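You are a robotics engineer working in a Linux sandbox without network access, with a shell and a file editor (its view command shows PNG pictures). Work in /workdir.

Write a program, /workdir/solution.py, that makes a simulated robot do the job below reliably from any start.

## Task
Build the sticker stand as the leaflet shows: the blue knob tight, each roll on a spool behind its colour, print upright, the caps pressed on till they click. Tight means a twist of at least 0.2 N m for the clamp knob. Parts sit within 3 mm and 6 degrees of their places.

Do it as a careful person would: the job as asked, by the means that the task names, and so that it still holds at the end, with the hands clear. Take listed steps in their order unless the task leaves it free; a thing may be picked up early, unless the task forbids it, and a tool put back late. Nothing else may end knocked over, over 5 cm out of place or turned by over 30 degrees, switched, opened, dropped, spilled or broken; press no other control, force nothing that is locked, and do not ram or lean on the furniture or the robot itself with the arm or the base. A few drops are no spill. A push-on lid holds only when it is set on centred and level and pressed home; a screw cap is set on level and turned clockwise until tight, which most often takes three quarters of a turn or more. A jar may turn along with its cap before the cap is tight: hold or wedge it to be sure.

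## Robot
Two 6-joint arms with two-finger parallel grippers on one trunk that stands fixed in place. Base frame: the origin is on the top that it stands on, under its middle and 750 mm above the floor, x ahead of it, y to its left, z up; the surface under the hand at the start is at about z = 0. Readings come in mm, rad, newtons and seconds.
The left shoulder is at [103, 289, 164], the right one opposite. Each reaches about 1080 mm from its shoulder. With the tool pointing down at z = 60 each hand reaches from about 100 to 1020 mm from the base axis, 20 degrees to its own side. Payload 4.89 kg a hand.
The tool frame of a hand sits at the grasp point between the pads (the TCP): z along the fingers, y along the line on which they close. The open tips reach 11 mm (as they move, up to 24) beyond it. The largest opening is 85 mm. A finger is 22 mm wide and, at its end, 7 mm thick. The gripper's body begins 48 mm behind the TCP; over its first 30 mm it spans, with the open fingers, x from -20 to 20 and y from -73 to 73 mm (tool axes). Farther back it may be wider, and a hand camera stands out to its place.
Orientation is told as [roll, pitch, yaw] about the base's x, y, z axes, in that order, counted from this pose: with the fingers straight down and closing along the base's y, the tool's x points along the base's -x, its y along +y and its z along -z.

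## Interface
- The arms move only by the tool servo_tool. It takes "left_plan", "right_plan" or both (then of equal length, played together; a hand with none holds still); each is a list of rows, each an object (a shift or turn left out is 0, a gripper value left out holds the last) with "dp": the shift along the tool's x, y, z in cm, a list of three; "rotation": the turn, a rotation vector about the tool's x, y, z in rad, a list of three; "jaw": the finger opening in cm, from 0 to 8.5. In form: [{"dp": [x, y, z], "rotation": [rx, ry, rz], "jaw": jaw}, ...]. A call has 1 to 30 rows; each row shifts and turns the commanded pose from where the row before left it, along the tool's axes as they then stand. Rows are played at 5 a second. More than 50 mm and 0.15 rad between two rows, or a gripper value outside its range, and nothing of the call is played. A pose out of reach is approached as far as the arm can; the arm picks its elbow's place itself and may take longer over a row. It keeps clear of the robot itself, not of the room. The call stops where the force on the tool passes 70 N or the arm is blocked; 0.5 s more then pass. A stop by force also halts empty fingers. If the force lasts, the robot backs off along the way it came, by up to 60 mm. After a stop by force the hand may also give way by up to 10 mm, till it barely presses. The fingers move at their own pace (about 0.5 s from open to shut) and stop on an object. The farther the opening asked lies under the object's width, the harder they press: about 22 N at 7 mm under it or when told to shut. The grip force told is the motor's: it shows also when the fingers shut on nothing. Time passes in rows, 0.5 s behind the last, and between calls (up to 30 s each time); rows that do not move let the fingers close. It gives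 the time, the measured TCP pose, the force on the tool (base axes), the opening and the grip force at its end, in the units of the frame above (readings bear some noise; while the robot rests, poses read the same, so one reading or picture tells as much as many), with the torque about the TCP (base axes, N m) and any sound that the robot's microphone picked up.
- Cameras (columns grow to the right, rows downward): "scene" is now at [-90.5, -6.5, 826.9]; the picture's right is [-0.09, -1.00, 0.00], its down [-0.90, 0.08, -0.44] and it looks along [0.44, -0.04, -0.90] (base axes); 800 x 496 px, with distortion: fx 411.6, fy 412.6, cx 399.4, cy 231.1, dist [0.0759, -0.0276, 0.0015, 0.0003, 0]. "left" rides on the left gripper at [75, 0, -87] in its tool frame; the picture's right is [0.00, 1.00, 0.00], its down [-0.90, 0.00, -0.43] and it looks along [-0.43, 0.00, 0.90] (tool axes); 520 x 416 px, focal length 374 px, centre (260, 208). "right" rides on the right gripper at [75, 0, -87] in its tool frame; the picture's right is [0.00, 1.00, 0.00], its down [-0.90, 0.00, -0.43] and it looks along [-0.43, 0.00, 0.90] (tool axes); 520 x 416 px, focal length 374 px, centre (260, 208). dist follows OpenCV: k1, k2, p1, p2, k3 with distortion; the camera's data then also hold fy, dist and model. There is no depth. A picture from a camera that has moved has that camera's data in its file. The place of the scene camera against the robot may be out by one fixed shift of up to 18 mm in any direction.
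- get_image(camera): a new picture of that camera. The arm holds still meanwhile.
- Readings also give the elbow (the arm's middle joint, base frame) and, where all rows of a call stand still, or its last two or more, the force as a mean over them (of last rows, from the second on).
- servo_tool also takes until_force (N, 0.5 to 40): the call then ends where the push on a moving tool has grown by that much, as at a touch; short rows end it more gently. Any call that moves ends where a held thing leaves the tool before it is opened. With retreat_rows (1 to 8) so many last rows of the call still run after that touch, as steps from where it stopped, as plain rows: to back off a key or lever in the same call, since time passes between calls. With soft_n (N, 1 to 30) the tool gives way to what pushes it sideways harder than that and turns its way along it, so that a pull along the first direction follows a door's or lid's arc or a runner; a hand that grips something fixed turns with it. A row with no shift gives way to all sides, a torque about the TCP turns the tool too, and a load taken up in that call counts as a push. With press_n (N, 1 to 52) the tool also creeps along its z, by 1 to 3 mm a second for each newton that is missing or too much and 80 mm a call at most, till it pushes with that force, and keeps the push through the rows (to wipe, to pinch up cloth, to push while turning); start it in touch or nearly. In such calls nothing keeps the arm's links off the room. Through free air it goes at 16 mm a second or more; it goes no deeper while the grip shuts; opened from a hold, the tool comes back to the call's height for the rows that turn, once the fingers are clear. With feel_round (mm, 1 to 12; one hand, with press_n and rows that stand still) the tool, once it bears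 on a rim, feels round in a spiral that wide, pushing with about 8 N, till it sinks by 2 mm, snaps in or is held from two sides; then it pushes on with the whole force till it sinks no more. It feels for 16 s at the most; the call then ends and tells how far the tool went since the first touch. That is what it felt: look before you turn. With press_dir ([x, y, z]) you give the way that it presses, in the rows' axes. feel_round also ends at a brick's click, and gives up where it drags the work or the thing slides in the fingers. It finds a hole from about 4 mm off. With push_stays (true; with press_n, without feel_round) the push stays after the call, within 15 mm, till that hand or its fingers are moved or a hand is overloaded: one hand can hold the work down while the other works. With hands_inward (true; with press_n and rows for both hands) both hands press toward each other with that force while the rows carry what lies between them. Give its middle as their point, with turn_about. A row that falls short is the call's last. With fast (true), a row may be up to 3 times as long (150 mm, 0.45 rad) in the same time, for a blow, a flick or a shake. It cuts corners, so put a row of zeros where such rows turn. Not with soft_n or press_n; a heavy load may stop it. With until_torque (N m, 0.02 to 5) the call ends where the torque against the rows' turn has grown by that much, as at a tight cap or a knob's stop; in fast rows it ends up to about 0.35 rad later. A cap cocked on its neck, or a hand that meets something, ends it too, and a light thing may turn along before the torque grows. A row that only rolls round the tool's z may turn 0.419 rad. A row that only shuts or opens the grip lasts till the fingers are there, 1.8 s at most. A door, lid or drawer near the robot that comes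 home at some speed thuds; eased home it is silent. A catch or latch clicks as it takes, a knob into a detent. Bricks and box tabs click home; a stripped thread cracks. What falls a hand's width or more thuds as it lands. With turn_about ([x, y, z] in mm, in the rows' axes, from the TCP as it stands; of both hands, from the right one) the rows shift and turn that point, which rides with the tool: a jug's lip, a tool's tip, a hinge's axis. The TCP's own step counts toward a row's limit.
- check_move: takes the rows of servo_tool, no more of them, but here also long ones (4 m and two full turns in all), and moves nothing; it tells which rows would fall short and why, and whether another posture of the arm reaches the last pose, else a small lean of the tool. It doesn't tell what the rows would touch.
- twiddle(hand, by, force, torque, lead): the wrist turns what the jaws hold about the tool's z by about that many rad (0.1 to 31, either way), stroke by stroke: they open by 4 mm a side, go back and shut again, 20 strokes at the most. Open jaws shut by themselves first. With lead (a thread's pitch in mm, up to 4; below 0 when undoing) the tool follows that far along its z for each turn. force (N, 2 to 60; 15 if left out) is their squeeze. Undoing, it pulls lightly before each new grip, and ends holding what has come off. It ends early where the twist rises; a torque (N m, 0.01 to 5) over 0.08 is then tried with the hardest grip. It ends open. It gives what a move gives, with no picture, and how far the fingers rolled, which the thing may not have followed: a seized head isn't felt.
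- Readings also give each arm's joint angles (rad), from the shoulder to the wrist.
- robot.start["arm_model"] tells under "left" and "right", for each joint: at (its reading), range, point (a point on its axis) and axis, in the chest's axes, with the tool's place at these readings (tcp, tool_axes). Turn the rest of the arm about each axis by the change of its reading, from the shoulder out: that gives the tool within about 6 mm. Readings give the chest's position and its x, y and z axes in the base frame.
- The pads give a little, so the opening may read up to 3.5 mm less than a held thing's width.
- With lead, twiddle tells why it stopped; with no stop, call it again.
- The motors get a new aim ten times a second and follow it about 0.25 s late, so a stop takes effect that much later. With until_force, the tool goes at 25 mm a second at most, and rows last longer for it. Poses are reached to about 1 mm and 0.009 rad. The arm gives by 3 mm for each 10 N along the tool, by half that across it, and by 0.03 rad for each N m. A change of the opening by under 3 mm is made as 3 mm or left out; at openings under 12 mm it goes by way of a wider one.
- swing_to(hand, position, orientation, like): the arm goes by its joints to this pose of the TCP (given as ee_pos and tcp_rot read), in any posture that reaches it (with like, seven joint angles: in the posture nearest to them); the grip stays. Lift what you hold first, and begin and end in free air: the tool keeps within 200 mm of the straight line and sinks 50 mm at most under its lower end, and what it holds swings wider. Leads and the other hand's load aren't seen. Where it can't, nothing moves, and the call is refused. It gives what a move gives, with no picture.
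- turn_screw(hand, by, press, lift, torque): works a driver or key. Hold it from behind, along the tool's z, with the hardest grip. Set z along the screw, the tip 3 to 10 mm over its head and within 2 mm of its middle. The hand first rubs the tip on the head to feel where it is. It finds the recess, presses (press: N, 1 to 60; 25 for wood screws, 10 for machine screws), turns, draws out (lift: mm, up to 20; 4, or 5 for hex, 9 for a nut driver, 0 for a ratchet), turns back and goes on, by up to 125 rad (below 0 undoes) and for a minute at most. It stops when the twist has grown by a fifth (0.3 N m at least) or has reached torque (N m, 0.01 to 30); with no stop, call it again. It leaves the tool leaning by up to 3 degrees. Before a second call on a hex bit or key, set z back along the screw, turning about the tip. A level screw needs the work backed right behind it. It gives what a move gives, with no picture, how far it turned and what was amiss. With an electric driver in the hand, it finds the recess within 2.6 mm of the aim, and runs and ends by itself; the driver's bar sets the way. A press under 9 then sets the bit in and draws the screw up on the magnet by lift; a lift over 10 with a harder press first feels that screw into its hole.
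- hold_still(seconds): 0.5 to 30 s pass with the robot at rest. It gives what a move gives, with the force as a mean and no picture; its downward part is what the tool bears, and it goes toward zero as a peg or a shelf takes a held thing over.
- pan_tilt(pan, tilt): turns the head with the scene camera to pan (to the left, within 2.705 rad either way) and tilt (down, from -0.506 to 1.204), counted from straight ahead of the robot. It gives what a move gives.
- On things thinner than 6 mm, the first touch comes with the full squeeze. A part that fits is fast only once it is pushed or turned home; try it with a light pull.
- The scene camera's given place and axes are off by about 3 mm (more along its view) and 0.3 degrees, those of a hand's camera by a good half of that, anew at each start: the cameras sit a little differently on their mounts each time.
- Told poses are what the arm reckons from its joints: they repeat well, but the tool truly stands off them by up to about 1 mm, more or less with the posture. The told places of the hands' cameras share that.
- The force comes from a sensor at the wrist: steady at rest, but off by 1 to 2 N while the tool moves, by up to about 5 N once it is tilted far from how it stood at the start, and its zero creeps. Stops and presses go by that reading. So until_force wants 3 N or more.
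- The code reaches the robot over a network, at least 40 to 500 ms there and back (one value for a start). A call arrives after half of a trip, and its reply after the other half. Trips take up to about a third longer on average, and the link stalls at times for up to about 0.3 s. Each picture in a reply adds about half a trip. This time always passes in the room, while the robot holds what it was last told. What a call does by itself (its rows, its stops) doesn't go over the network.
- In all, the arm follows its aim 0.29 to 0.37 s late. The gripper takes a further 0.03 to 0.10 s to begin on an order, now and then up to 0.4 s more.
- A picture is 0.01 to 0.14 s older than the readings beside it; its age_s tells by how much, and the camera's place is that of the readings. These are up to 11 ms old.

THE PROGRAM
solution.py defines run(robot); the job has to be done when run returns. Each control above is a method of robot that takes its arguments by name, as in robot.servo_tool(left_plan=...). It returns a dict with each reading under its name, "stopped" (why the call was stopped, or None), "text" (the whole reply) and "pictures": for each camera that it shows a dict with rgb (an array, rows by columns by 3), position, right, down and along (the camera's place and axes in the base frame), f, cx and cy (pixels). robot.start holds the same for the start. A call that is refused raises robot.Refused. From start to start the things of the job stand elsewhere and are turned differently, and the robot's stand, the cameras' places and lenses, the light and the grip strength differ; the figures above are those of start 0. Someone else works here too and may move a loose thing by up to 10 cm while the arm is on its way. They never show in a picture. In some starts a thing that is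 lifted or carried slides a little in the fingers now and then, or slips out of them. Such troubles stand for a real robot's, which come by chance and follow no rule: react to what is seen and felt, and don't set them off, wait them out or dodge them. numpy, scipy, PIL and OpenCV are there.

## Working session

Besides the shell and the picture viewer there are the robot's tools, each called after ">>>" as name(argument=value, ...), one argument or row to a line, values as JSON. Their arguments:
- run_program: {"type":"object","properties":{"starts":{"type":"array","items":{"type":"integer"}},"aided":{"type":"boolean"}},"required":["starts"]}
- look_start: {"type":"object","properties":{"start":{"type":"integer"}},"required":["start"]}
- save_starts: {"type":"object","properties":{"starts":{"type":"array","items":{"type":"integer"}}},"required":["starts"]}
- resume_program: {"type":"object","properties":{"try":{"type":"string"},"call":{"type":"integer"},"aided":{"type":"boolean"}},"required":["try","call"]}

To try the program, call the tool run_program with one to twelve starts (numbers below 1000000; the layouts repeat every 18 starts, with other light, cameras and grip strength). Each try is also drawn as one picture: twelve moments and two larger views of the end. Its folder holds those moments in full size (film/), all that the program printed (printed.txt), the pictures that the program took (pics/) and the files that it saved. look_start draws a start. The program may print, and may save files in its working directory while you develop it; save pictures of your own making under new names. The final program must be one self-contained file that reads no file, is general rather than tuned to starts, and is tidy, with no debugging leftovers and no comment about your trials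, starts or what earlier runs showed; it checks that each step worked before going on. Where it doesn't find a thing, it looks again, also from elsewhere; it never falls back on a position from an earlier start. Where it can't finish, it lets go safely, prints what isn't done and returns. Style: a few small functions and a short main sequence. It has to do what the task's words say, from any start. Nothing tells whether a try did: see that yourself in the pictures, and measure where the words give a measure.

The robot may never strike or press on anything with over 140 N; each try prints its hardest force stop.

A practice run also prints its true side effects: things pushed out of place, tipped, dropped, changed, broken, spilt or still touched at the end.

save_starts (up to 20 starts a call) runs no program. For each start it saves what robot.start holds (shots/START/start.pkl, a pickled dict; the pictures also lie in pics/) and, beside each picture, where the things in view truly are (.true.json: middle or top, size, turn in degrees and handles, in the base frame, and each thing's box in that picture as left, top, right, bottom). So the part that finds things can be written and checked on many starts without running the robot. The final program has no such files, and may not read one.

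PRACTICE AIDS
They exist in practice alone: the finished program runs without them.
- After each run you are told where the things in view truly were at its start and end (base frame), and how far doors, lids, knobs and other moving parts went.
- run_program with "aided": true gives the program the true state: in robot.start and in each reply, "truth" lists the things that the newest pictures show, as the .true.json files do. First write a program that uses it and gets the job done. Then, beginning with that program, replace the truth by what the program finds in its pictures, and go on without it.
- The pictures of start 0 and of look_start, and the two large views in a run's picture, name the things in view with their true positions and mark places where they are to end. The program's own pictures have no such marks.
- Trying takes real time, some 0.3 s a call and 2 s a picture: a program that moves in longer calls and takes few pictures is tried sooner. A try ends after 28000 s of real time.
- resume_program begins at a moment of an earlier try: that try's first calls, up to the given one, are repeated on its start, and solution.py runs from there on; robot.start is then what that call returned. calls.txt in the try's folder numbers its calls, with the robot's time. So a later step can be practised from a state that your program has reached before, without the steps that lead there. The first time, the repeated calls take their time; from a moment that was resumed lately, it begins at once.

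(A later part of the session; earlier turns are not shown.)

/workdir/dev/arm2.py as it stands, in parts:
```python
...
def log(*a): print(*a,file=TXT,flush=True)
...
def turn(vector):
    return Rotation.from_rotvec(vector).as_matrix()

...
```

>>> run_program(
  starts=[20,21,22,23,24,25,26,27],
  aided=true,
)

```text
start 20: the program ran to its end; ended at 599 s after 290 calls; force stops 0; side effects: none; picture: runs/013_start20/film.png
truly, at the start (base frame, mm): roll spool middle [360.0, 200.0, 32.0], turned -90.0 degrees; red sticker roll middle [365.0, -370.0, 28.0], turned -90.0 degrees; roll spool middle [235.0, 205.0, 32.0], turned -90.0 degrees; yellow sticker roll middle [303.0, -259.0, 28.0], turned -2.0 degrees; roll spool middle [300.0, 310.0, 32.0], turned -90.0 degrees; green sticker roll middle [397.0, -275.0, 28.0], turned 134.0 degrees; guide bar middle [188.0, -40.0, 34.0], turned -90.0 degrees; spindle cap middle [200.0, -275.0, 19.0], turned -90.0 degrees; spindle cap middle [205.0, -350.0, 19.0], turned -90.0 degrees; spindle cap middle [280.0, -365.0, 19.0], turned -90.0 degrees; clamp knob middle [200.0, 295.0, 17.0], turned -90.0 degrees; leaflet middle [545.0, -40.0, 133.0], turned -90.0 degrees; sticker stand base middle [320.0, -40.0, 45.0], turned -90.0 degrees; sticker kit board middle [295.0, -40.0, 19.0], turned -90.0 degrees
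truly, at the end (base frame, mm): roll spool middle [356.0, -140.0, 47.0], turned -92.0 degrees; red sticker roll middle [355.0, 59.0, 47.0], turned -45.0 degrees; roll spool middle [355.0, -41.0, 47.0], turned -90.0 degrees; yellow sticker roll middle [355.0, -41.0, 47.0], turned -1.0 degrees; roll spool middle [356.0, 60.0, 47.0], turned -90.0 degrees; green sticker roll middle [355.0, -141.0, 47.0], turned 134.0 degrees; guide bar middle [266.0, -40.0, 46.0], turned -90.0 degrees; spindle cap middle [355.0, 60.0, 81.0], turned -90.0 degrees; spindle cap middle [355.0, -40.0, 81.0], turned -44.0 degrees; spindle cap middle [355.0, -140.0, 81.0], turned -90.0 degrees; clamp knob middle [265.0, -40.0, 41.0], turned -113.0 degrees; sticker stand base middle [320.0, -40.0, 45.0], turned -90.0 degrees; sticker kit board middle [295.0, -40.0, 19.0], turned -90.0 degrees; leaflet middle [545.0, -40.0, 133.0], turned -90.0 degrees
EVENT late move False
EVENT moved spool [360. 200.  32.] ('roll spool', [388.0, 248.0, 32.0], -92.0, 0, [8.0, 55.0])
EVENT now ('roll spool', [388.0, 248.0, 32.0], -92.0, 0, [8.0, 55.0])
EVENT view unreachable [365.0, -370.0]

start 21: the program ran to its end; ended at 496 s after 283 calls; force stops 0; side effects: none; picture: runs/013_start21/film.png
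truly, at the start (base frame, mm): roll spool middle [360.0, 200.0, 32.0], turned -90.0 degrees; red sticker roll middle [365.0, -370.0, 28.0], turned -90.0 degrees; roll spool middle [235.0, 205.0, 32.0], turned -90.0 degrees; yellow sticker roll middle [298.0, -270.0, 28.0], turned 154.0 degrees; roll spool middle [300.0, 310.0, 32.0], turned -90.0 degrees; green sticker roll middle [394.0, -277.0, 28.0], turned 110.0 degrees; guide bar middle [188.0, -40.0, 34.0], turned -90.0 degrees; spindle cap middle [200.0, -275.0, 19.0], turned -90.0 degrees; spindle cap middle [295.0, -347.0, 19.0], turned -108.0 degrees; clamp knob middle [200.0, 295.0, 17.0], turned -90.0 degrees
truly, at the end (base frame, mm): roll spool middle [355.0, -141.0, 47.0], turned -90.0 degrees; red sticker roll middle [356.0, 60.0, 47.0], turned -135.0 degrees; roll spool middle [355.0, -40.0, 47.0], turned -90.0 degrees; yellow sticker roll middle [356.0, -40.0, 47.0], turned 154.0 degrees; roll spool middle [355.0, 60.0, 47.0], turned -91.0 degrees; green sticker roll middle [355.0, -140.0, 47.0], turned 110.0 degrees; guide bar middle [265.0, -41.0, 46.0], turned -90.0 degrees; spindle cap middle [355.0, 60.0, 81.0], turned -90.0 degrees; spindle cap middle [355.0, -140.0, 81.0], turned -43.0 degrees; spindle cap middle [355.0, -40.0, 81.0], turned -108.0 degrees; clamp knob middle [265.0, -40.0, 41.0], turned -118.0 degrees; sticker stand base middle [320.0, -40.0, 45.0], turned -90.0 degrees; sticker kit board middle [295.0, -40.0, 19.0], turned -90.0 degrees; leaflet middle [545.0, -40.0, 133.0], turned -90.0 degrees
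EVENT view unreachable [365.0, -370.0]

start 22: the program ran to its end; ended at 511 s after 299 calls; force stops 0; side effects: none; picture: runs/013_start22/film.png
truly, at the start (base frame, mm): roll spool middle [360.0, 150.0, 32.0], turned -90.0 degrees; red sticker roll middle [351.0, -408.0, 28.0], turned 2.0 degrees; roll spool middle [235.0, 155.0, 32.0], turned -90.0 degrees; yellow sticker roll middle [285.0, -325.0, 28.0], turned -90.0 degrees; roll spool middle [300.0, 260.0, 32.0], turned -90.0 degrees; green sticker roll middle [380.0, -325.0, 28.0], turned -90.0 degrees; guide bar middle [110.0, -62.0, 26.0], turned -92.0 degrees; spindle cap middle [200.0, -325.0, 19.0], turned -90.0 degrees; clamp knob middle [200.0, 245.0, 17.0], turned -90.0 degrees; leaflet middle [545.0, -90.0, 133.0], turned -90.0 degrees
truly, at the end (base frame, mm): roll spool middle [355.0, -190.0, 47.0], turned -90.0 degrees; red sticker roll middle [355.0, 10.0, 47.0], turned -44.0 degrees; roll spool middle [355.0, -90.0, 47.0], turned -90.0 degrees; yellow sticker roll middle [355.0, -90.0, 47.0], turned -90.0 degrees; roll spool middle [355.0, 10.0, 47.0], turned -90.0 degrees; green sticker roll middle [356.0, -189.0, 47.0], turned -90.0 degrees; guide bar middle [265.0, -91.0, 46.0], turned -90.0 degrees; spindle cap middle [355.0, 10.0, 81.0], turned -90.0 degrees; spindle cap middle [355.0, -90.0, 81.0], turned 36.0 degrees; spindle cap middle [355.0, -190.0, 81.0], turned -90.0 degrees; clamp knob middle [265.0, -90.0, 41.0], turned -102.0 degrees; sticker stand base middle [320.0, -90.0, 45.0], turned -90.0 degrees; sticker kit board middle [295.0, -90.0, 19.0], turned -90.0 degrees; leaflet middle [545.0, -90.0, 133.0], turned -90.0 degrees
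EVENT late move False
EVENT moved knob [200. 245.  17.] ('clamp knob', [208.0, 334.0, 17.0], -77.0, 0, [8.0, 26.0])
EVENT now ('clamp knob', [208.0, 334.0, 17.0], -77.0, 0, [8.0, 26.0])
EVENT view unreachable [380.0, -325.0]

start 23: the program ran to its end; ended at 398 s after 280 calls; force stops 0; side effects: none; picture: runs/013_start23/film.png
truly, at the start (base frame, mm): roll spool middle [360.0, 200.0, 32.0], turned -90.0 degrees; red sticker roll middle [365.0, -370.0, 28.0], turned -90.0 degrees; roll spool middle [235.0, 205.0, 32.0], turned -90.0 degrees; yellow sticker roll middle [285.0, -275.0, 28.0], turned -90.0 degrees; roll spool middle [300.0, 310.0, 32.0], turned -90.0 degrees; green sticker roll middle [380.0, -275.0, 28.0], turned -90.0 degrees; guide bar middle [133.0, 26.0, 32.0], turned 105.0 degrees; spindle cap middle [200.0, -275.0, 19.0], turned -90.0 degrees; spindle cap middle [205.0, -350.0, 19.0], turned -90.0 degrees; spindle cap middle [280.0, -365.0, 19.0], turned -90.0 degrees; clamp knob middle [215.0, 304.0, 17.0], turned -96.0 degrees; leaflet middle [549.0, -21.0, 133.0], turned -91.0 degrees; sticker stand base middle [320.0, -40.0, 45.0], turned -90.0 degrees; sticker kit board middle [295.0, -40.0, 19.0], turned -90.0 degrees
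truly, at the end (base frame, mm): roll spool middle [355.0, -140.0, 47.0], turned -90.0 degrees; red sticker roll middle [355.0, 59.0, 58.0], turned -46.0 degrees; roll spool middle [355.0, -40.0, 47.0], turned -90.0 degrees; yellow sticker roll middle [355.0, -40.0, 47.0], turned -90.0 degrees; roll spool middle [355.0, 60.0, 58.0], turned -90.0 degrees; green sticker roll middle [355.0, -140.0, 47.0], turned -90.0 degrees; guide bar middle [298.0, -56.0, 31.0], turned 88.0 degrees; spindle cap middle [355.0, 59.0, 92.0], turned -90.0 degrees; spindle cap middle [355.0, -40.0, 81.0], turned -43.0 degrees; spindle cap middle [355.0, -140.0, 81.0], turned -90.0 degrees; clamp knob middle [265.0, -40.0, 46.0], turned -154.0 degrees; sticker stand base middle [320.0, -40.0, 45.0], turned -90.0 degrees; sticker kit board middle [295.0, -40.0, 19.0], turned -90.0 degrees; leaflet middle [549.0, -21.0, 133.0], turned -91.0 degrees
EVENT slid guide bar [-0.1 -0.3  0.4] 6
EVENT bad seat ('guide bar', [267.0, -40.0, 67.0], 90.0, 2, [37.0, 98.0])
EVENT bad seat ('roll spool', [355.0, 60.0, 58.0], -90.0, 1, [34.0, 82.0])
EVENT view unreachable [365.0, -370.0]
EVENT slid red [ 0.6  1.7 -0.9] 0
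EVENT bad seat ('red sticker roll', [355.0, 59.0, 59.0], -45.0, 1, [38.0, 79.0])
EVENT no snap
EVENT bad seat ('spindle cap', [355.0, 60.0, 92.0], -90.0, 2, [80.0, 103.0])

start 24: the program ran to its end; ended at 606 s after 280 calls; force stops 0; side effects: none; picture: runs/013_start24/film.png
truly, at the start (base frame, mm): roll spool middle [360.0, 200.0, 32.0], turned -90.0 degrees; red sticker roll middle [365.0, -370.0, 28.0], turned -90.0 degrees; roll spool middle [235.0, 205.0, 32.0], turned -90.0 degrees; yellow sticker roll middle [285.0, -275.0, 28.0], turned -90.0 degrees; roll spool middle [300.0, 310.0, 32.0], turned -90.0 degrees; green sticker roll middle [398.0, -264.0, 28.0], turned 21.0 degrees; guide bar middle [188.0, -40.0, 34.0], turned -90.0 degrees; spindle cap middle [200.0, -275.0, 19.0], turned -90.0 degrees; spindle cap middle [280.0, -365.0, 19.0], turned -90.0 degrees; clamp knob middle [209.0, 285.0, 17.0], turned -56.0 degrees; leaflet middle [545.0, -40.0, 133.0], turned -90.0 degrees
truly, at the end (base frame, mm): roll spool middle [355.0, -141.0, 47.0], turned -90.0 degrees; red sticker roll middle [356.0, 59.0, 47.0], turned -90.0 degrees; roll spool middle [355.0, -40.0, 47.0], turned -90.0 degrees; yellow sticker roll middle [355.0, -41.0, 47.0], turned -84.0 degrees; roll spool middle [355.0, 59.0, 47.0], turned -90.0 degrees; green sticker roll middle [356.0, -141.0, 47.0], turned 21.0 degrees; guide bar middle [265.0, -41.0, 46.0], turned -90.0 degrees; spindle cap middle [355.0, 60.0, 81.0], turned -90.0 degrees; spindle cap middle [355.0, -40.0, 81.0], turned -42.0 degrees; spindle cap middle [355.0, -140.0, 81.0], turned -90.0 degrees; clamp knob middle [265.0, -40.0, 41.0], turned -73.0 degrees; sticker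 stand base middle [320.0, -40.0, 45.0], turned -90.0 degrees; sticker kit board middle [295.0, -40.0, 19.0], turned -90.0 degrees; leaflet middle [545.0, -40.0, 133.0], turned -90.0 degrees
EVENT view unreachable [365.0, -370.0]

start 25: the program ran to its end; ended at 518 s after 316 calls; force stops 0; side effects: none; picture: runs/013_start25/film.png
truly, at the start (base frame, mm): roll spool middle [360.0, 200.0, 32.0], turned -90.0 degrees; red sticker roll middle [380.0, -380.0, 28.0], turned -31.0 degrees; roll spool middle [235.0, 205.0, 32.0], turned -90.0 degrees; yellow sticker roll middle [285.0, -275.0, 28.0], turned -90.0 degrees; roll spool middle [300.0, 310.0, 32.0], turned -90.0 degrees; green sticker roll middle [380.0, -275.0, 28.0], turned -90.0 degrees; guide bar middle [188.0, -40.0, 34.0], turned -90.0 degrees; spindle cap middle [200.0, -275.0, 19.0], turned -90.0 degrees; spindle cap middle [205.0, -350.0, 19.0], turned -90.0 degrees; spindle cap middle [276.0, -384.0, 19.0], turned 8.0 degrees; clamp knob middle [200.0, 295.0, 17.0], turned -90.0 degrees; leaflet middle [545.0, -40.0, 133.0], turned -90.0 degrees; sticker stand base middle [320.0, -40.0, 45.0], turned -90.0 degrees; sticker kit board middle [295.0, -40.0, 19.0], turned -90.0 degrees
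truly, at the end (base frame, mm): roll spool middle [355.0, -140.0, 47.0], turned -91.0 degrees; red sticker roll middle [355.0, 60.0, 47.0], turned -72.0 degrees; roll spool middle [355.0, -40.0, 47.0], turned -90.0 degrees; yellow sticker roll middle [355.0, -40.0, 47.0], turned -90.0 degrees; roll spool middle [355.0, 60.0, 47.0], turned -90.0 degrees; green sticker roll middle [354.0, -141.0, 47.0], turned -90.0 degrees; guide bar middle [266.0, -41.0, 46.0], turned -90.0 degrees; spindle cap middle [355.0, 60.0, 81.0], turned -81.0 degrees; spindle cap middle [355.0, -40.0, 81.0], turned -43.0 degrees; spindle cap middle [355.0, -140.0, 81.0], turned 7.0 degrees; clamp knob middle [265.0, -40.0, 41.0], turned -128.0 degrees; sticker stand base middle [320.0, -40.0, 45.0], turned -90.0 degrees; sticker kit board middle [295.0, -40.0, 19.0], turned -90.0 degrees; leaflet middle [545.0, -40.0, 133.0], turned -90.0 degrees
EVENT bad seat ('roll spool', [355.0, 60.0, 50.0], -90.0, 0, [26.0, 74.0])
EVENT view unreachable [380.0, -380.0]
EVENT DROP the part left the fingers red from [380.0, -381.0, 28.0] at [ 375.  -290.3  131.6] lies ('red sticker roll', [377.0, -344.0, 28.0], -24.0, 0, [8.0, 48.0])
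EVENT view unreachable [377.0, -344.0]
EVENT DROP the part left the fingers cap from [200.0, -276.0, 19.0] at [ 199.8 -274.9  125.5] lies ('spindle cap', [200.0, -275.0, 19.0], -82.0, 0, [8.0, 29.0])

start 26: the program ran to its end; ended at 489 s after 281 calls; force stops 0; side effects: none; picture: runs/013_start26/film.png
truly, at the start (base frame, mm): roll spool middle [360.0, 200.0, 32.0], turned -90.0 degrees; red sticker roll middle [365.0, -370.0, 28.0], turned -90.0 degrees; roll spool middle [235.0, 205.0, 32.0], turned -90.0 degrees; yellow sticker roll middle [285.0, -275.0, 28.0], turned -90.0 degrees; roll spool middle [300.0, 310.0, 32.0], turned -90.0 degrees; green sticker roll middle [380.0, -275.0, 28.0], turned -90.0 degrees; guide bar middle [188.0, -40.0, 34.0], turned -90.0 degrees; spindle cap middle [200.0, -275.0, 19.0], turned -90.0 degrees; spindle cap middle [205.0, -350.0, 19.0], turned -90.0 degrees; spindle cap middle [280.0, -365.0, 19.0], turned -90.0 degrees; clamp knob middle [200.0, 295.0, 17.0], turned -90.0 degrees; leaflet middle [545.0, -40.0, 133.0], turned -90.0 degrees; sticker stand base middle [320.0, -40.0, 45.0], turned -90.0 degrees; sticker kit board middle [295.0, -40.0, 19.0], turned -90.0 degrees
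truly, at the end (base frame, mm): roll spool middle [355.0, -140.0, 47.0], turned -90.0 degrees; red sticker roll middle [355.0, 59.0, 47.0], turned -45.0 degrees; roll spool middle [355.0, -40.0, 47.0], turned -90.0 degrees; yellow sticker roll middle [356.0, -40.0, 47.0], turned -90.0 degrees; roll spool middle [355.0, 60.0, 47.0], turned -90.0 degrees; green sticker roll middle [355.0, -139.0, 47.0], turned -90.0 degrees; guide bar middle [266.0, -40.0, 46.0], turned -90.0 degrees; spindle cap middle [355.0, 59.0, 81.0], turned -90.0 degrees; spindle cap middle [355.0, -41.0, 81.0], turned -44.0 degrees; spindle cap middle [355.0, -141.0, 81.0], turned -90.0 degrees; clamp knob middle [265.0, -41.0, 41.0], turned -112.0 degrees; sticker stand base middle [320.0, -41.0, 45.0], turned -90.0 degrees; sticker kit board middle [295.0, -40.0, 19.0], turned -90.0 degrees; leaflet middle [545.0, -40.0, 133.0], turned -90.0 degrees
EVENT view unreachable [365.0, -370.0]

start 27: the program ran to its end; ended at 633 s after 290 calls; force stops 0; side effects: none; picture: runs/013_start27/film.png
truly, at the start (base frame, mm): roll spool middle [360.0, 200.0, 32.0], turned -90.0 degrees; red sticker roll middle [365.0, -370.0, 28.0], turned -90.0 degrees; roll spool middle [235.0, 205.0, 32.0], turned -90.0 degrees; yellow sticker roll middle [285.0, -275.0, 28.0], turned -90.0 degrees; roll spool middle [300.0, 310.0, 32.0], turned -90.0 degrees; green sticker roll middle [380.0, -275.0, 28.0], turned -90.0 degrees; guide bar middle [188.0, -40.0, 34.0], turned -90.0 degrees; spindle cap middle [200.0, -275.0, 19.0], turned -90.0 degrees; spindle cap middle [205.0, -350.0, 19.0], turned -90.0 degrees; spindle cap middle [280.0, -365.0, 19.0], turned -90.0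 degrees; clamp knob middle [200.0, 295.0, 17.0], turned -90.0 degrees; leaflet middle [545.0, -40.0, 133.0], turned -90.0 degrees; sticker stand base middle [320.0, -40.0, 45.0], turned -90.0 degrees; sticker kit board middle [295.0, -40.0, 19.0], turned -90.0 degrees
truly, at the end (base frame, mm): roll spool middle [355.0, -140.0, 47.0], turned -90.0 degrees; red sticker roll middle [356.0, 59.0, 47.0], turned -44.0 degrees; roll spool middle [355.0, -40.0, 47.0], turned -91.0 degrees; yellow sticker roll middle [356.0, -41.0, 47.0], turned -90.0 degrees; roll spool middle [355.0, 59.0, 47.0], turned -92.0 degrees; green sticker roll middle [355.0, -141.0, 47.0], turned -90.0 degrees; guide bar middle [266.0, -41.0, 46.0], turned -90.0 degrees; spindle cap middle [355.0, 60.0, 81.0], turned -90.0 degrees; spindle cap middle [355.0, -40.0, 81.0], turned -43.0 degrees; spindle cap middle [355.0, -140.0, 81.0], turned -90.0 degrees; clamp knob middle [265.0, -41.0, 41.0], turned -113.0 degrees; sticker stand base middle [320.0, -41.0, 45.0], turned -90.0 degrees; sticker kit board middle [295.0, -40.0, 19.0], turned -90.0 degrees; leaflet middle [545.0, -40.0, 133.0], turned -90.0 degrees
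EVENT late move True
EVENT moved spool [360. 200.  32.] ('roll spool', [370.0, 244.0, 32.0], -90.0, 0, [8.0, 55.0])
EVENT now ('roll spool', [370.0, 244.0, 32.0], -90.0, 0, [8.0, 55.0])
EVENT bad seat ('roll spool', [356.0, 61.0, 103.0], -89.0, 0, [80.0, 127.0])
EVENT view unreachable [365.0, -370.0]
```

```bash
cd /workdir; ls runs; grep -B6 -A3 "bad seat" runs/013_start27/log.txt | cut -c1-260; echo; grep -B7 -A1 "late move" runs/013_start27/log.txt | cut -c1-260; echo; grep -B3 -A3 "bad seat" runs/013_start25/log.txt | cut -c1-260
```

```text
002_start0
003_start0
004_start0
005_start0
006_start0
007_start0
008_start0
009_start0
010_start1
010_start12
010_start14
010_start2
010_start4
010_start5
012_start1
012_start12
013_start20
013_start21
013_start22
013_start23
013_start24
013_start25
013_start26
013_start27
[370.0] r go [355.  60. 131.  -0.  -0.   0.] -> [355.6   60.5  131.1   -0.    -0.     0.01] f [-0.2  0.  -0.1] m [0.01, -0.02, 0.02] w 24.1 31.4 
look 40 held spool
[372.1] r go [355.18  60.15 131.03  -0.    -0.     0.  ] -> [355.7   60.6  131.2   -0.    -0.     0.01] f [-0.3  0.2 -0.3] m [-0.03, -0.04, 0.02] w 24.1 31.9 
[374.0] r probe [355.34  60.28  62.08  -0.    -0.     0.  ] -> [354.9   60.1  121.9   -0.    -0.     0.01] f [-0.9 -0.5 -0.3] m [0.01, -0.05, 0.02] w 24.1 31.9 stopped in row 5 (right hand): the force on the tool changed by as much as was asked; the commanded 
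look 41 seated spool
SEAT ('roll spool', [356.0, 61.0, 103.0], -89.0, 0, [80.0, 127.0])
EVENT bad seat ('roll spool', [356.0, 61.0, 103.0], -89.0, 0, [80.0, 127.0])
[376.2] r jaw 50 -> [354.9   60.1  122.    -0.    -0.     0.01] f [-0.2 -0.4  0.1] m [0.06, -0.04, 0.01] w 50.2 0.1 
[377.5] r go [355.34  60.28 140.    -0.    -0.     0.  ] -> [355.9   60.2  140.    -0.    -0.     0.01] f [-0.1 -0.1 -0.7] m [0.01, -0.01, 0.02] w 50.2 0.0 
look 42 after spool

[265.8] r go [390.   200.   280.     0.     0.45   0.  ] -> [390.4  199.5  279.4   -0.01   0.45  -0.  ] f [ 1.1 -0.8 -1.5] m [0.1, 0.22, -0.03] w 54.1 0.0 
look 19 top spool
[268.4] r jaw 50 -> [390.2  199.   279.7   -0.     0.45  -0.  ] f [ 0.8 -0.9 -1.1] m [0.12, 0.13, -0.03] w 50.2 0.1 
[270.8] r go [360. 200. 130.   0.   0.   0.] -> [360.7  200.5  130.6    0.     0.    -0.01] f [-0.1  0.   0.3] m [0.02, -0.03, 0.02] w 50.2 0.1 
look 20 hover spool
[275.3] r probe [360. 200.  50.   0.   0.  -0.] -> [360.9  200.5   73.1    0.    -0.    -0.01] f [ 0.  -0.1 -0.4] m [0.01, 0.0, 0.03] w 50.2 0.1 stopped in row 8 (right hand): the force on the tool changed by as much as was asked; the commanded pose now lies o
look 21 around spool
EVENT late move True
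EVENT moved spool [360. 200.  32.] ('roll spool', [370.0, 244.0, 32.0], -90.0, 0, [8.0, 55.0])

[303.8] r probe [355.1   59.88  61.69   0.    -0.     0.  ] -> [354.3  59.5  68.1   0.    0.    0. ] f [-1.8 -0.1 -0.6] m [-0.03, -0.13, 0.01] w 24.0 43.4 stopped in row 18 (right hand): the force on the tool changed by as much as was asked; the commanded pose
look 38 seated spool
SEAT ('roll spool', [355.0, 60.0, 50.0], -90.0, 0, [26.0, 74.0])
EVENT bad seat ('roll spool', [355.0, 60.0, 50.0], -90.0, 0, [26.0, 74.0])
[305.0] r jaw 50 -> [355.1  59.5  68.1   0.    0.    0. ] f [-0.6  0.5  0.1] m [-0.07, -0.09, 0.0] w 49.5 0.1 
[306.1] r go [355.1   59.88 140.     0.    -0.     0.  ] -> [355.4  59.6 140.3   0.   -0.    0. ] f [-1.4  0.2 -0.1] m [-0.02, -0.19, 0.0] w 49.5 0.0 
look 39 after spool
```

```bash
cd /workdir; cat > dev/lg.py <<'E'
import pickle,cv2,numpy as np,glob
def load(run):
    L=pickle.load(open(glob.glob(f'/workdir/runs/{run}')[0]+'/log.pkl','rb'))
    for l in L:
        if 'png' in l['pic']: l['pic']['rgb']=cv2.imdecode(l['pic'].pop('png'),1)
    return L
def sheet(ims,cols,out='/tmp/m.png',sc=1,names=None):
    ims=[cv2.resize(i,None,fx=sc,fy=sc,interpolation=cv2.INTER_AREA if sc<1 else cv2.INTER_CUBIC) if sc!=1 else i.copy() for i in ims]
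    ims=[np.ascontiguousarray(i[...,::-1]) for i in ims]
    if names:
        for i,n in zip(ims,names): cv2.putText(i,str(n),(3,14),0,0.45,(0,255,255),1)
    h=max(i.shape[0] for i in ims);w=max(i.shape[1] for i in ims)
    ims=[np.pad(i,((0,h-i.shape[0]),(0,w-i.shape[1]),(0,0))) for i in ims]
    while len(ims)%cols: ims.append(ims[0]*0)
    cv2.imwrite(out,np.vstack([np.hstack(ims[k:k+cols]) for k in range(0,len(ims),cols)]))
E
python3 - <<'E'
import sys; sys.path.insert(0,'dev')
from lg import *
L=load('013_start22')
print([(i,l['tag']) for i,l in enumerate(L)])
idx=[0,1,2,4,6,7,8,9,10,11,13,14]
sheet([L[i]['pic']['rgb'][::-1,::-1] for i in idx],4,sc=0.8,names=[f"{i} {L[i]['tag']}" for i in idx])
E
```

```text
[(0, 'survey'), (1, 'calib'), (2, 'calib'), (3, 'calib'), (4, 'survey'), (5, 'top bar'), (6, 'hover bar'), (7, 'around bar'), (8, 'gripped bar'), (9, 'held bar'), (10, 'seated bar'), (11, 'after bar'), (12, 'top knob'), (13, 'hover knob'), (14, 'around knob'), (15, 'refind knob'), (16, 'hover knob'), (17, 'around knob'), (18, 'gripped knob'), (19, 'held knob'), (20, 'seated knob'), (21, 'after knob'), (22, 'top spool'), (23, 'hover spool'), (24, 'around spool'), (25, 'gripped spool'), (26, 'held spool'), (27, 'seated spool'), (28, 'after spool'), (29, 'top spool'), (30, 'hover spool'), (31, 'around spool'), (32, 'gripped spool'), (33, 'held spool'), (34, 'seated spool'), (35, 'after spool'), (36, 'top spool'), (37, 'hover spool'), (38, 'around spool'), (39, 'gripped spool'), (40, 'held spool'), (41, 'seated spool'), (42, 'after spool'), (43, 'survey'), (44, 'calib'), (45, 'calib'), (46, 'calib'), (47, 'survey'), (48, 'top roll'), (49, 'hover roll'), (50, 'around roll'), (51, 'gripped roll'), (52, 'held roll'), (53, 'seated roll'), (54, 'after roll'), (55, 'top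 roll'), (56, 'hover roll'), (57, 'around roll'), (58, 'gripped roll'), (59, 'held roll'), (60, 'seated roll'), (61, 'after roll'), (62, 'hover roll'), (63, 'around roll'), (64, 'gripped roll'), (65, 'held roll'), (66, 'seated roll'), (67, 'after roll'), (68, 'top cap'), (69, 'hover cap'), (70, 'around cap'), (71, 'gripped cap'), (72, 'held cap'), (73, 'seated cap'), (74, 'after cap'), (75, 'top cap'), (76, 'hover cap'), (77, 'around cap'), (78, 'gripped cap'), (79, 'held cap'), (80, 'seated cap'), (81, 'after cap'), (82, 'top cap'), (83, 'hover cap'), (84, 'around cap'), (85, 'gripped cap'), (86, 'held cap'), (87, 'seated cap'), (88, 'after cap'), (89, 'survey')]
```

View /tmp/m.png

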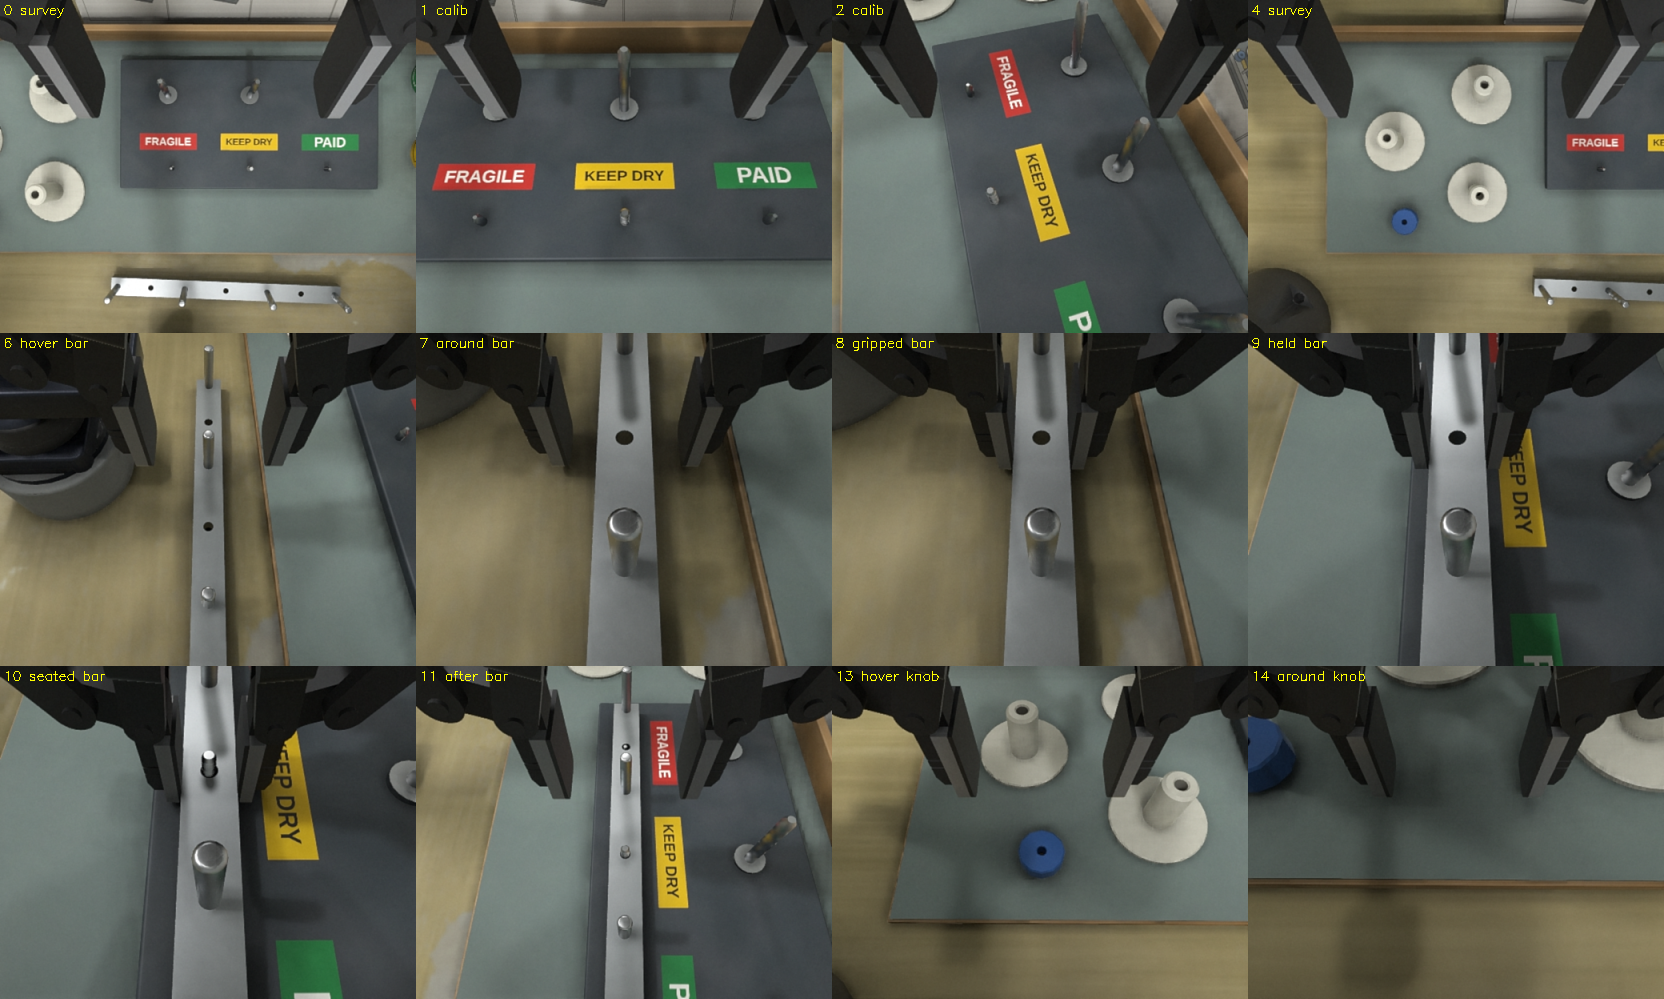

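```bash
cd /workdir; python3 - <<'E'
import sys; sys.path.insert(0,'dev')
from lg import *
L=load('013_start22')
idx=[18,19,21,25,26,28,47,49,58,59,61,68,76,78,79,81]
sheet([L[i]['pic']['rgb'][::-1,::-1] for i in idx],4,sc=0.8,names=[f"{i} {L[i]['tag']}" for i in idx])
E
```

```text
(no output)
```

View /tmp/m.png

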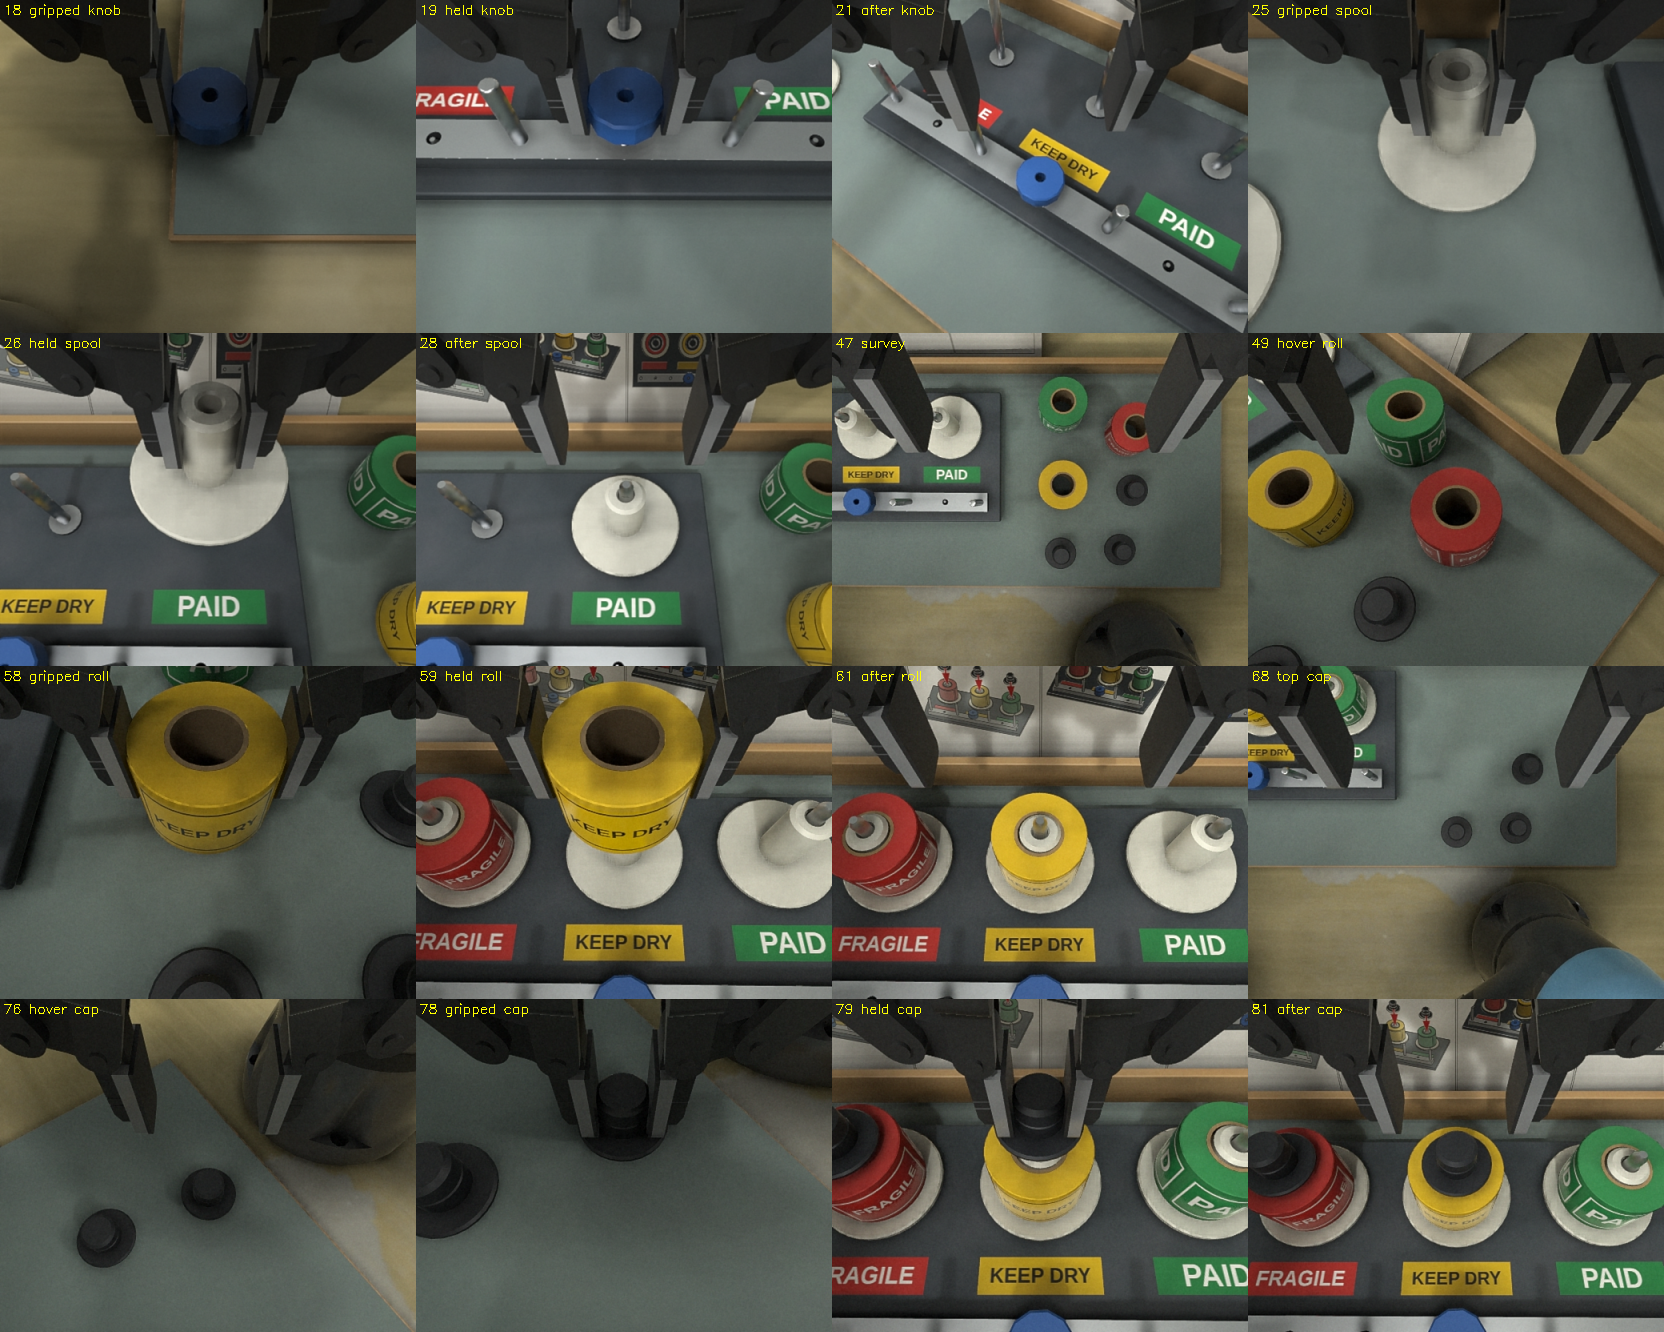

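```bash
cd /workdir; python3 - <<'E'
import sys; sys.path.insert(0,'dev')
from lg import *
from scipy.spatial.transform import Rotation as Rot
np.set_printoptions(precision=2,suppress=True,linewidth=200)
DOWN=np.diag([-1.,1,-1]); turn=lambda v:Rot.from_rotvec(v).as_matrix()
axes=lambda p: turn([0,0,p[5]])@turn([p[3],p[4],0])@DOWN
for run in sorted(glob.glob('runs/01[23]*')):
    L=load(run[5:])
    for side in ('right','left'):
        d=np.array([axes(l['pose']).T@(l['pic']['position']-l['pose'][:3]) for l in L if l['side']==side])
        a=np.array([axes(l['pose']).T@l['pic']['along'] for l in L if l['side']==side])
        l=[l for l in L if l['side']==side][0]; p=l['pic']
        R=np.array([p['right'],p['down'],p['along']])
        def col(P):
            q=R@(np.array(P)-p['position']); u=(q[:2]/q[2]*p['f']+[p['cx'],p['cy']]).astype(int)
            return np.median(p['rgb'][u[1]-1:u[1]+2,u[0]-1:u[0]+2].reshape(-1,3),0).astype(int)
        b=[t for t in l['truth'] if 'base' in t['name']][0]['centre']
        print(run[9:],side[0],np.median(d,0),np.abs(d-np.median(d,0)).max(0),np.median(a,0),p['f'],p['rgb'].shape[:2],'board',col([215,b[1],8]),'stand',col([325,b[1]+45,20]),'table',col([140,b[1]-190,0]),'r',col([290,b[1]+100,20]),'y',col([290,b[1],20]),'g',col([290,b[1]-128,20]))
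E
```

```text
start1 r [ 75.28   0.48 -88.1 ] [0.84 0.7  0.39] [-0.43  0.    0.9 ] 373.5 (416, 520) board [78 88 83] stand [44 48 50] table [100  97  79] r [141  50  44] y [173 147  43] g [40 94 55]
start1 l [ 74.07  -0.58 -86.05] [1.16 1.36 0.86] [-0.43 -0.    0.9 ] 373.5 (416, 520) board [ 92 101 100] stand [52 55 58] table [117 108  81] r [141  46  43] y [119  97  30] g [46 90 61]
start12 r [ 74.98   0.33 -87.98] [0.76 0.73 0.58] [-0.43 -0.    0.9 ] 373.5 (416, 520) board [80 88 85] stand [59 62 66] table [91 89 74] r [119  50  49] y [176 147  48] g [ 47 101  62]
start12 l [ 74.5   -0.7  -86.28] [1.02 1.6  0.66] [-0.43 -0.    0.9 ] 373.5 (416, 520) board [83 90 87] stand [56 59 62] table [87 80 61] r [97 39 39] y [91 78 31] g [36 64 46]
start20 r [ 75.54   0.18 -87.93] [0.76 0.74 0.75] [-0.43 -0.    0.9 ] 373.5 (416, 520) board [73 85 90] stand [53 59 66] table [104 107 102] r [131  46  46] y [160 139  42] g [36 89 56]
start20 l [ 74.05   0.27 -86.15] [1.19 1.   1.21] [-0.43 -0.    0.9 ] 373.5 (416, 520) board [ 84  99 108] stand [54 61 73] table [114 114 101] r [67 47 54] y [85 77 41] g [42 72 60]
start21 r [ 74.8   -0.31 -88.1 ] [0.74 0.66 0.66] [-0.43 -0.    0.9 ] 373.5 (416, 520) board [88 97 91] stand [52 56 56] table [112 110  92] r [147  61  59] y [195 163  45] g [ 50 110  64]
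start21 l [ 76.06   0.05 -85.95] [1.08 1.17 0.69] [-0.43 -0.    0.9 ] 373.5 (416, 520) board [ 90 102  97] stand [44 47 49] table [118 119 105] r [132  43  40] y [113  94  24] g [ 44 102  59]
start22 r [ 75.22   0.4  -87.9 ] [0.81 0.53 0.55] [-0.43  0.    0.9 ] 373.5 (416, 520) board [124 137 132] stand [83 88 92] table [129 122 100] r [165  73  70] y [236 200  74] g [ 69 133  82]
start22 l [ 74.35  -0.67 -86.3 ] [1.18 1.69 0.52] [-0.43  0.    0.9 ] 373.5 (416, 520) board [100 110 104] stand [70 74 76] table [117 112  87] r [113  46  44] y [131 109  35] g [ 55 108  67]
start23 r [ 74.83   0.39 -88.  ] [0.91 0.81 0.83] [-0.43  0.    0.9 ] 373.5 (416, 520) board [ 87 108 116] stand [43 54 61] table [ 94 100  88] r [135  65  71] y [177 165  72] g [ 45 104  70]
start23 l [ 74.45  -0.88 -86.15] [1.37 1.1  0.87] [-0.43  0.    0.9 ] 373.5 (416, 520) board [134 153 153] stand [63 68 73] table [145 139 110] r [65 29 29] y [119 101  37] g [45 85 58]
start24 r [ 75.63   0.15 -87.94] [0.71 1.09 0.84] [-0.43  0.    0.9 ] 373.5 (416, 520) board [76 87 86] stand [45 50 52] table [93 93 81] r [142  48  44] y [171 146  37] g [39 95 56]
start24 l [ 74.2    0.49 -86.3 ] [1.11 1.29 0.83] [-0.43  0.    0.9 ] 373.5 (416, 520) board [80 87 84] stand [42 44 46] table [88 80 57] r [113  45  44] y [85 71 25] g [38 60 44]
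start25 r [ 74.73  -0.3  -88.05] [1.   0.86 0.54] [-0.43  0.    0.9 ] 373.5 (416, 520) board [83 92 93] stand [59 62 67] table [125 123 116] r [142  47  44] y [180 150  39] g [ 42 102  60]
start25 l [ 76.13   0.   -86.  ] [1.06 1.22 0.4 ] [-0.43  0.    0.9 ] 373.5 (416, 520) board [91 94 90] stand [58 57 58] table [131 116  91] r [126  40  36] y [131 100  27] g [44 90 54]
start26 r [ 74.7    0.35 -88.  ] [0.51 0.87 0.35] [-0.43 -0.    0.9 ] 373.5 (416, 520) board [127 138 129] stand [86 89 90] table [173 169 151] r [187  76  68] y [240 205  59] g [ 64 141  81]
start26 l [ 75.27  -1.08 -86.09] [1.08 1.12 0.4 ] [-0.43 -0.    0.9 ] 373.5 (416, 520) board [123 131 120] stand [82 84 83] table [161 151 120] r [175  61  54] y [180 146  43] g [ 60 123  71]
start27 r [ 75.24  -0.45 -87.87] [0.47 0.71 0.6 ] [-0.43 -0.    0.9 ] 373.5 (416, 520) board [ 95 108 105] stand [55 58 61] table [113 111  97] r [169  60  56] y [202 173  49] g [ 45 109  65]
start27 l [ 75.53   0.7  -86.35] [1.41 1.17 0.67] [-0.43 -0.    0.9 ] 373.5 (416, 520) board [69 75 72] stand [35 36 38] table [78 76 68] r [110  35  32] y [84 67 17] g [29 68 39]
```

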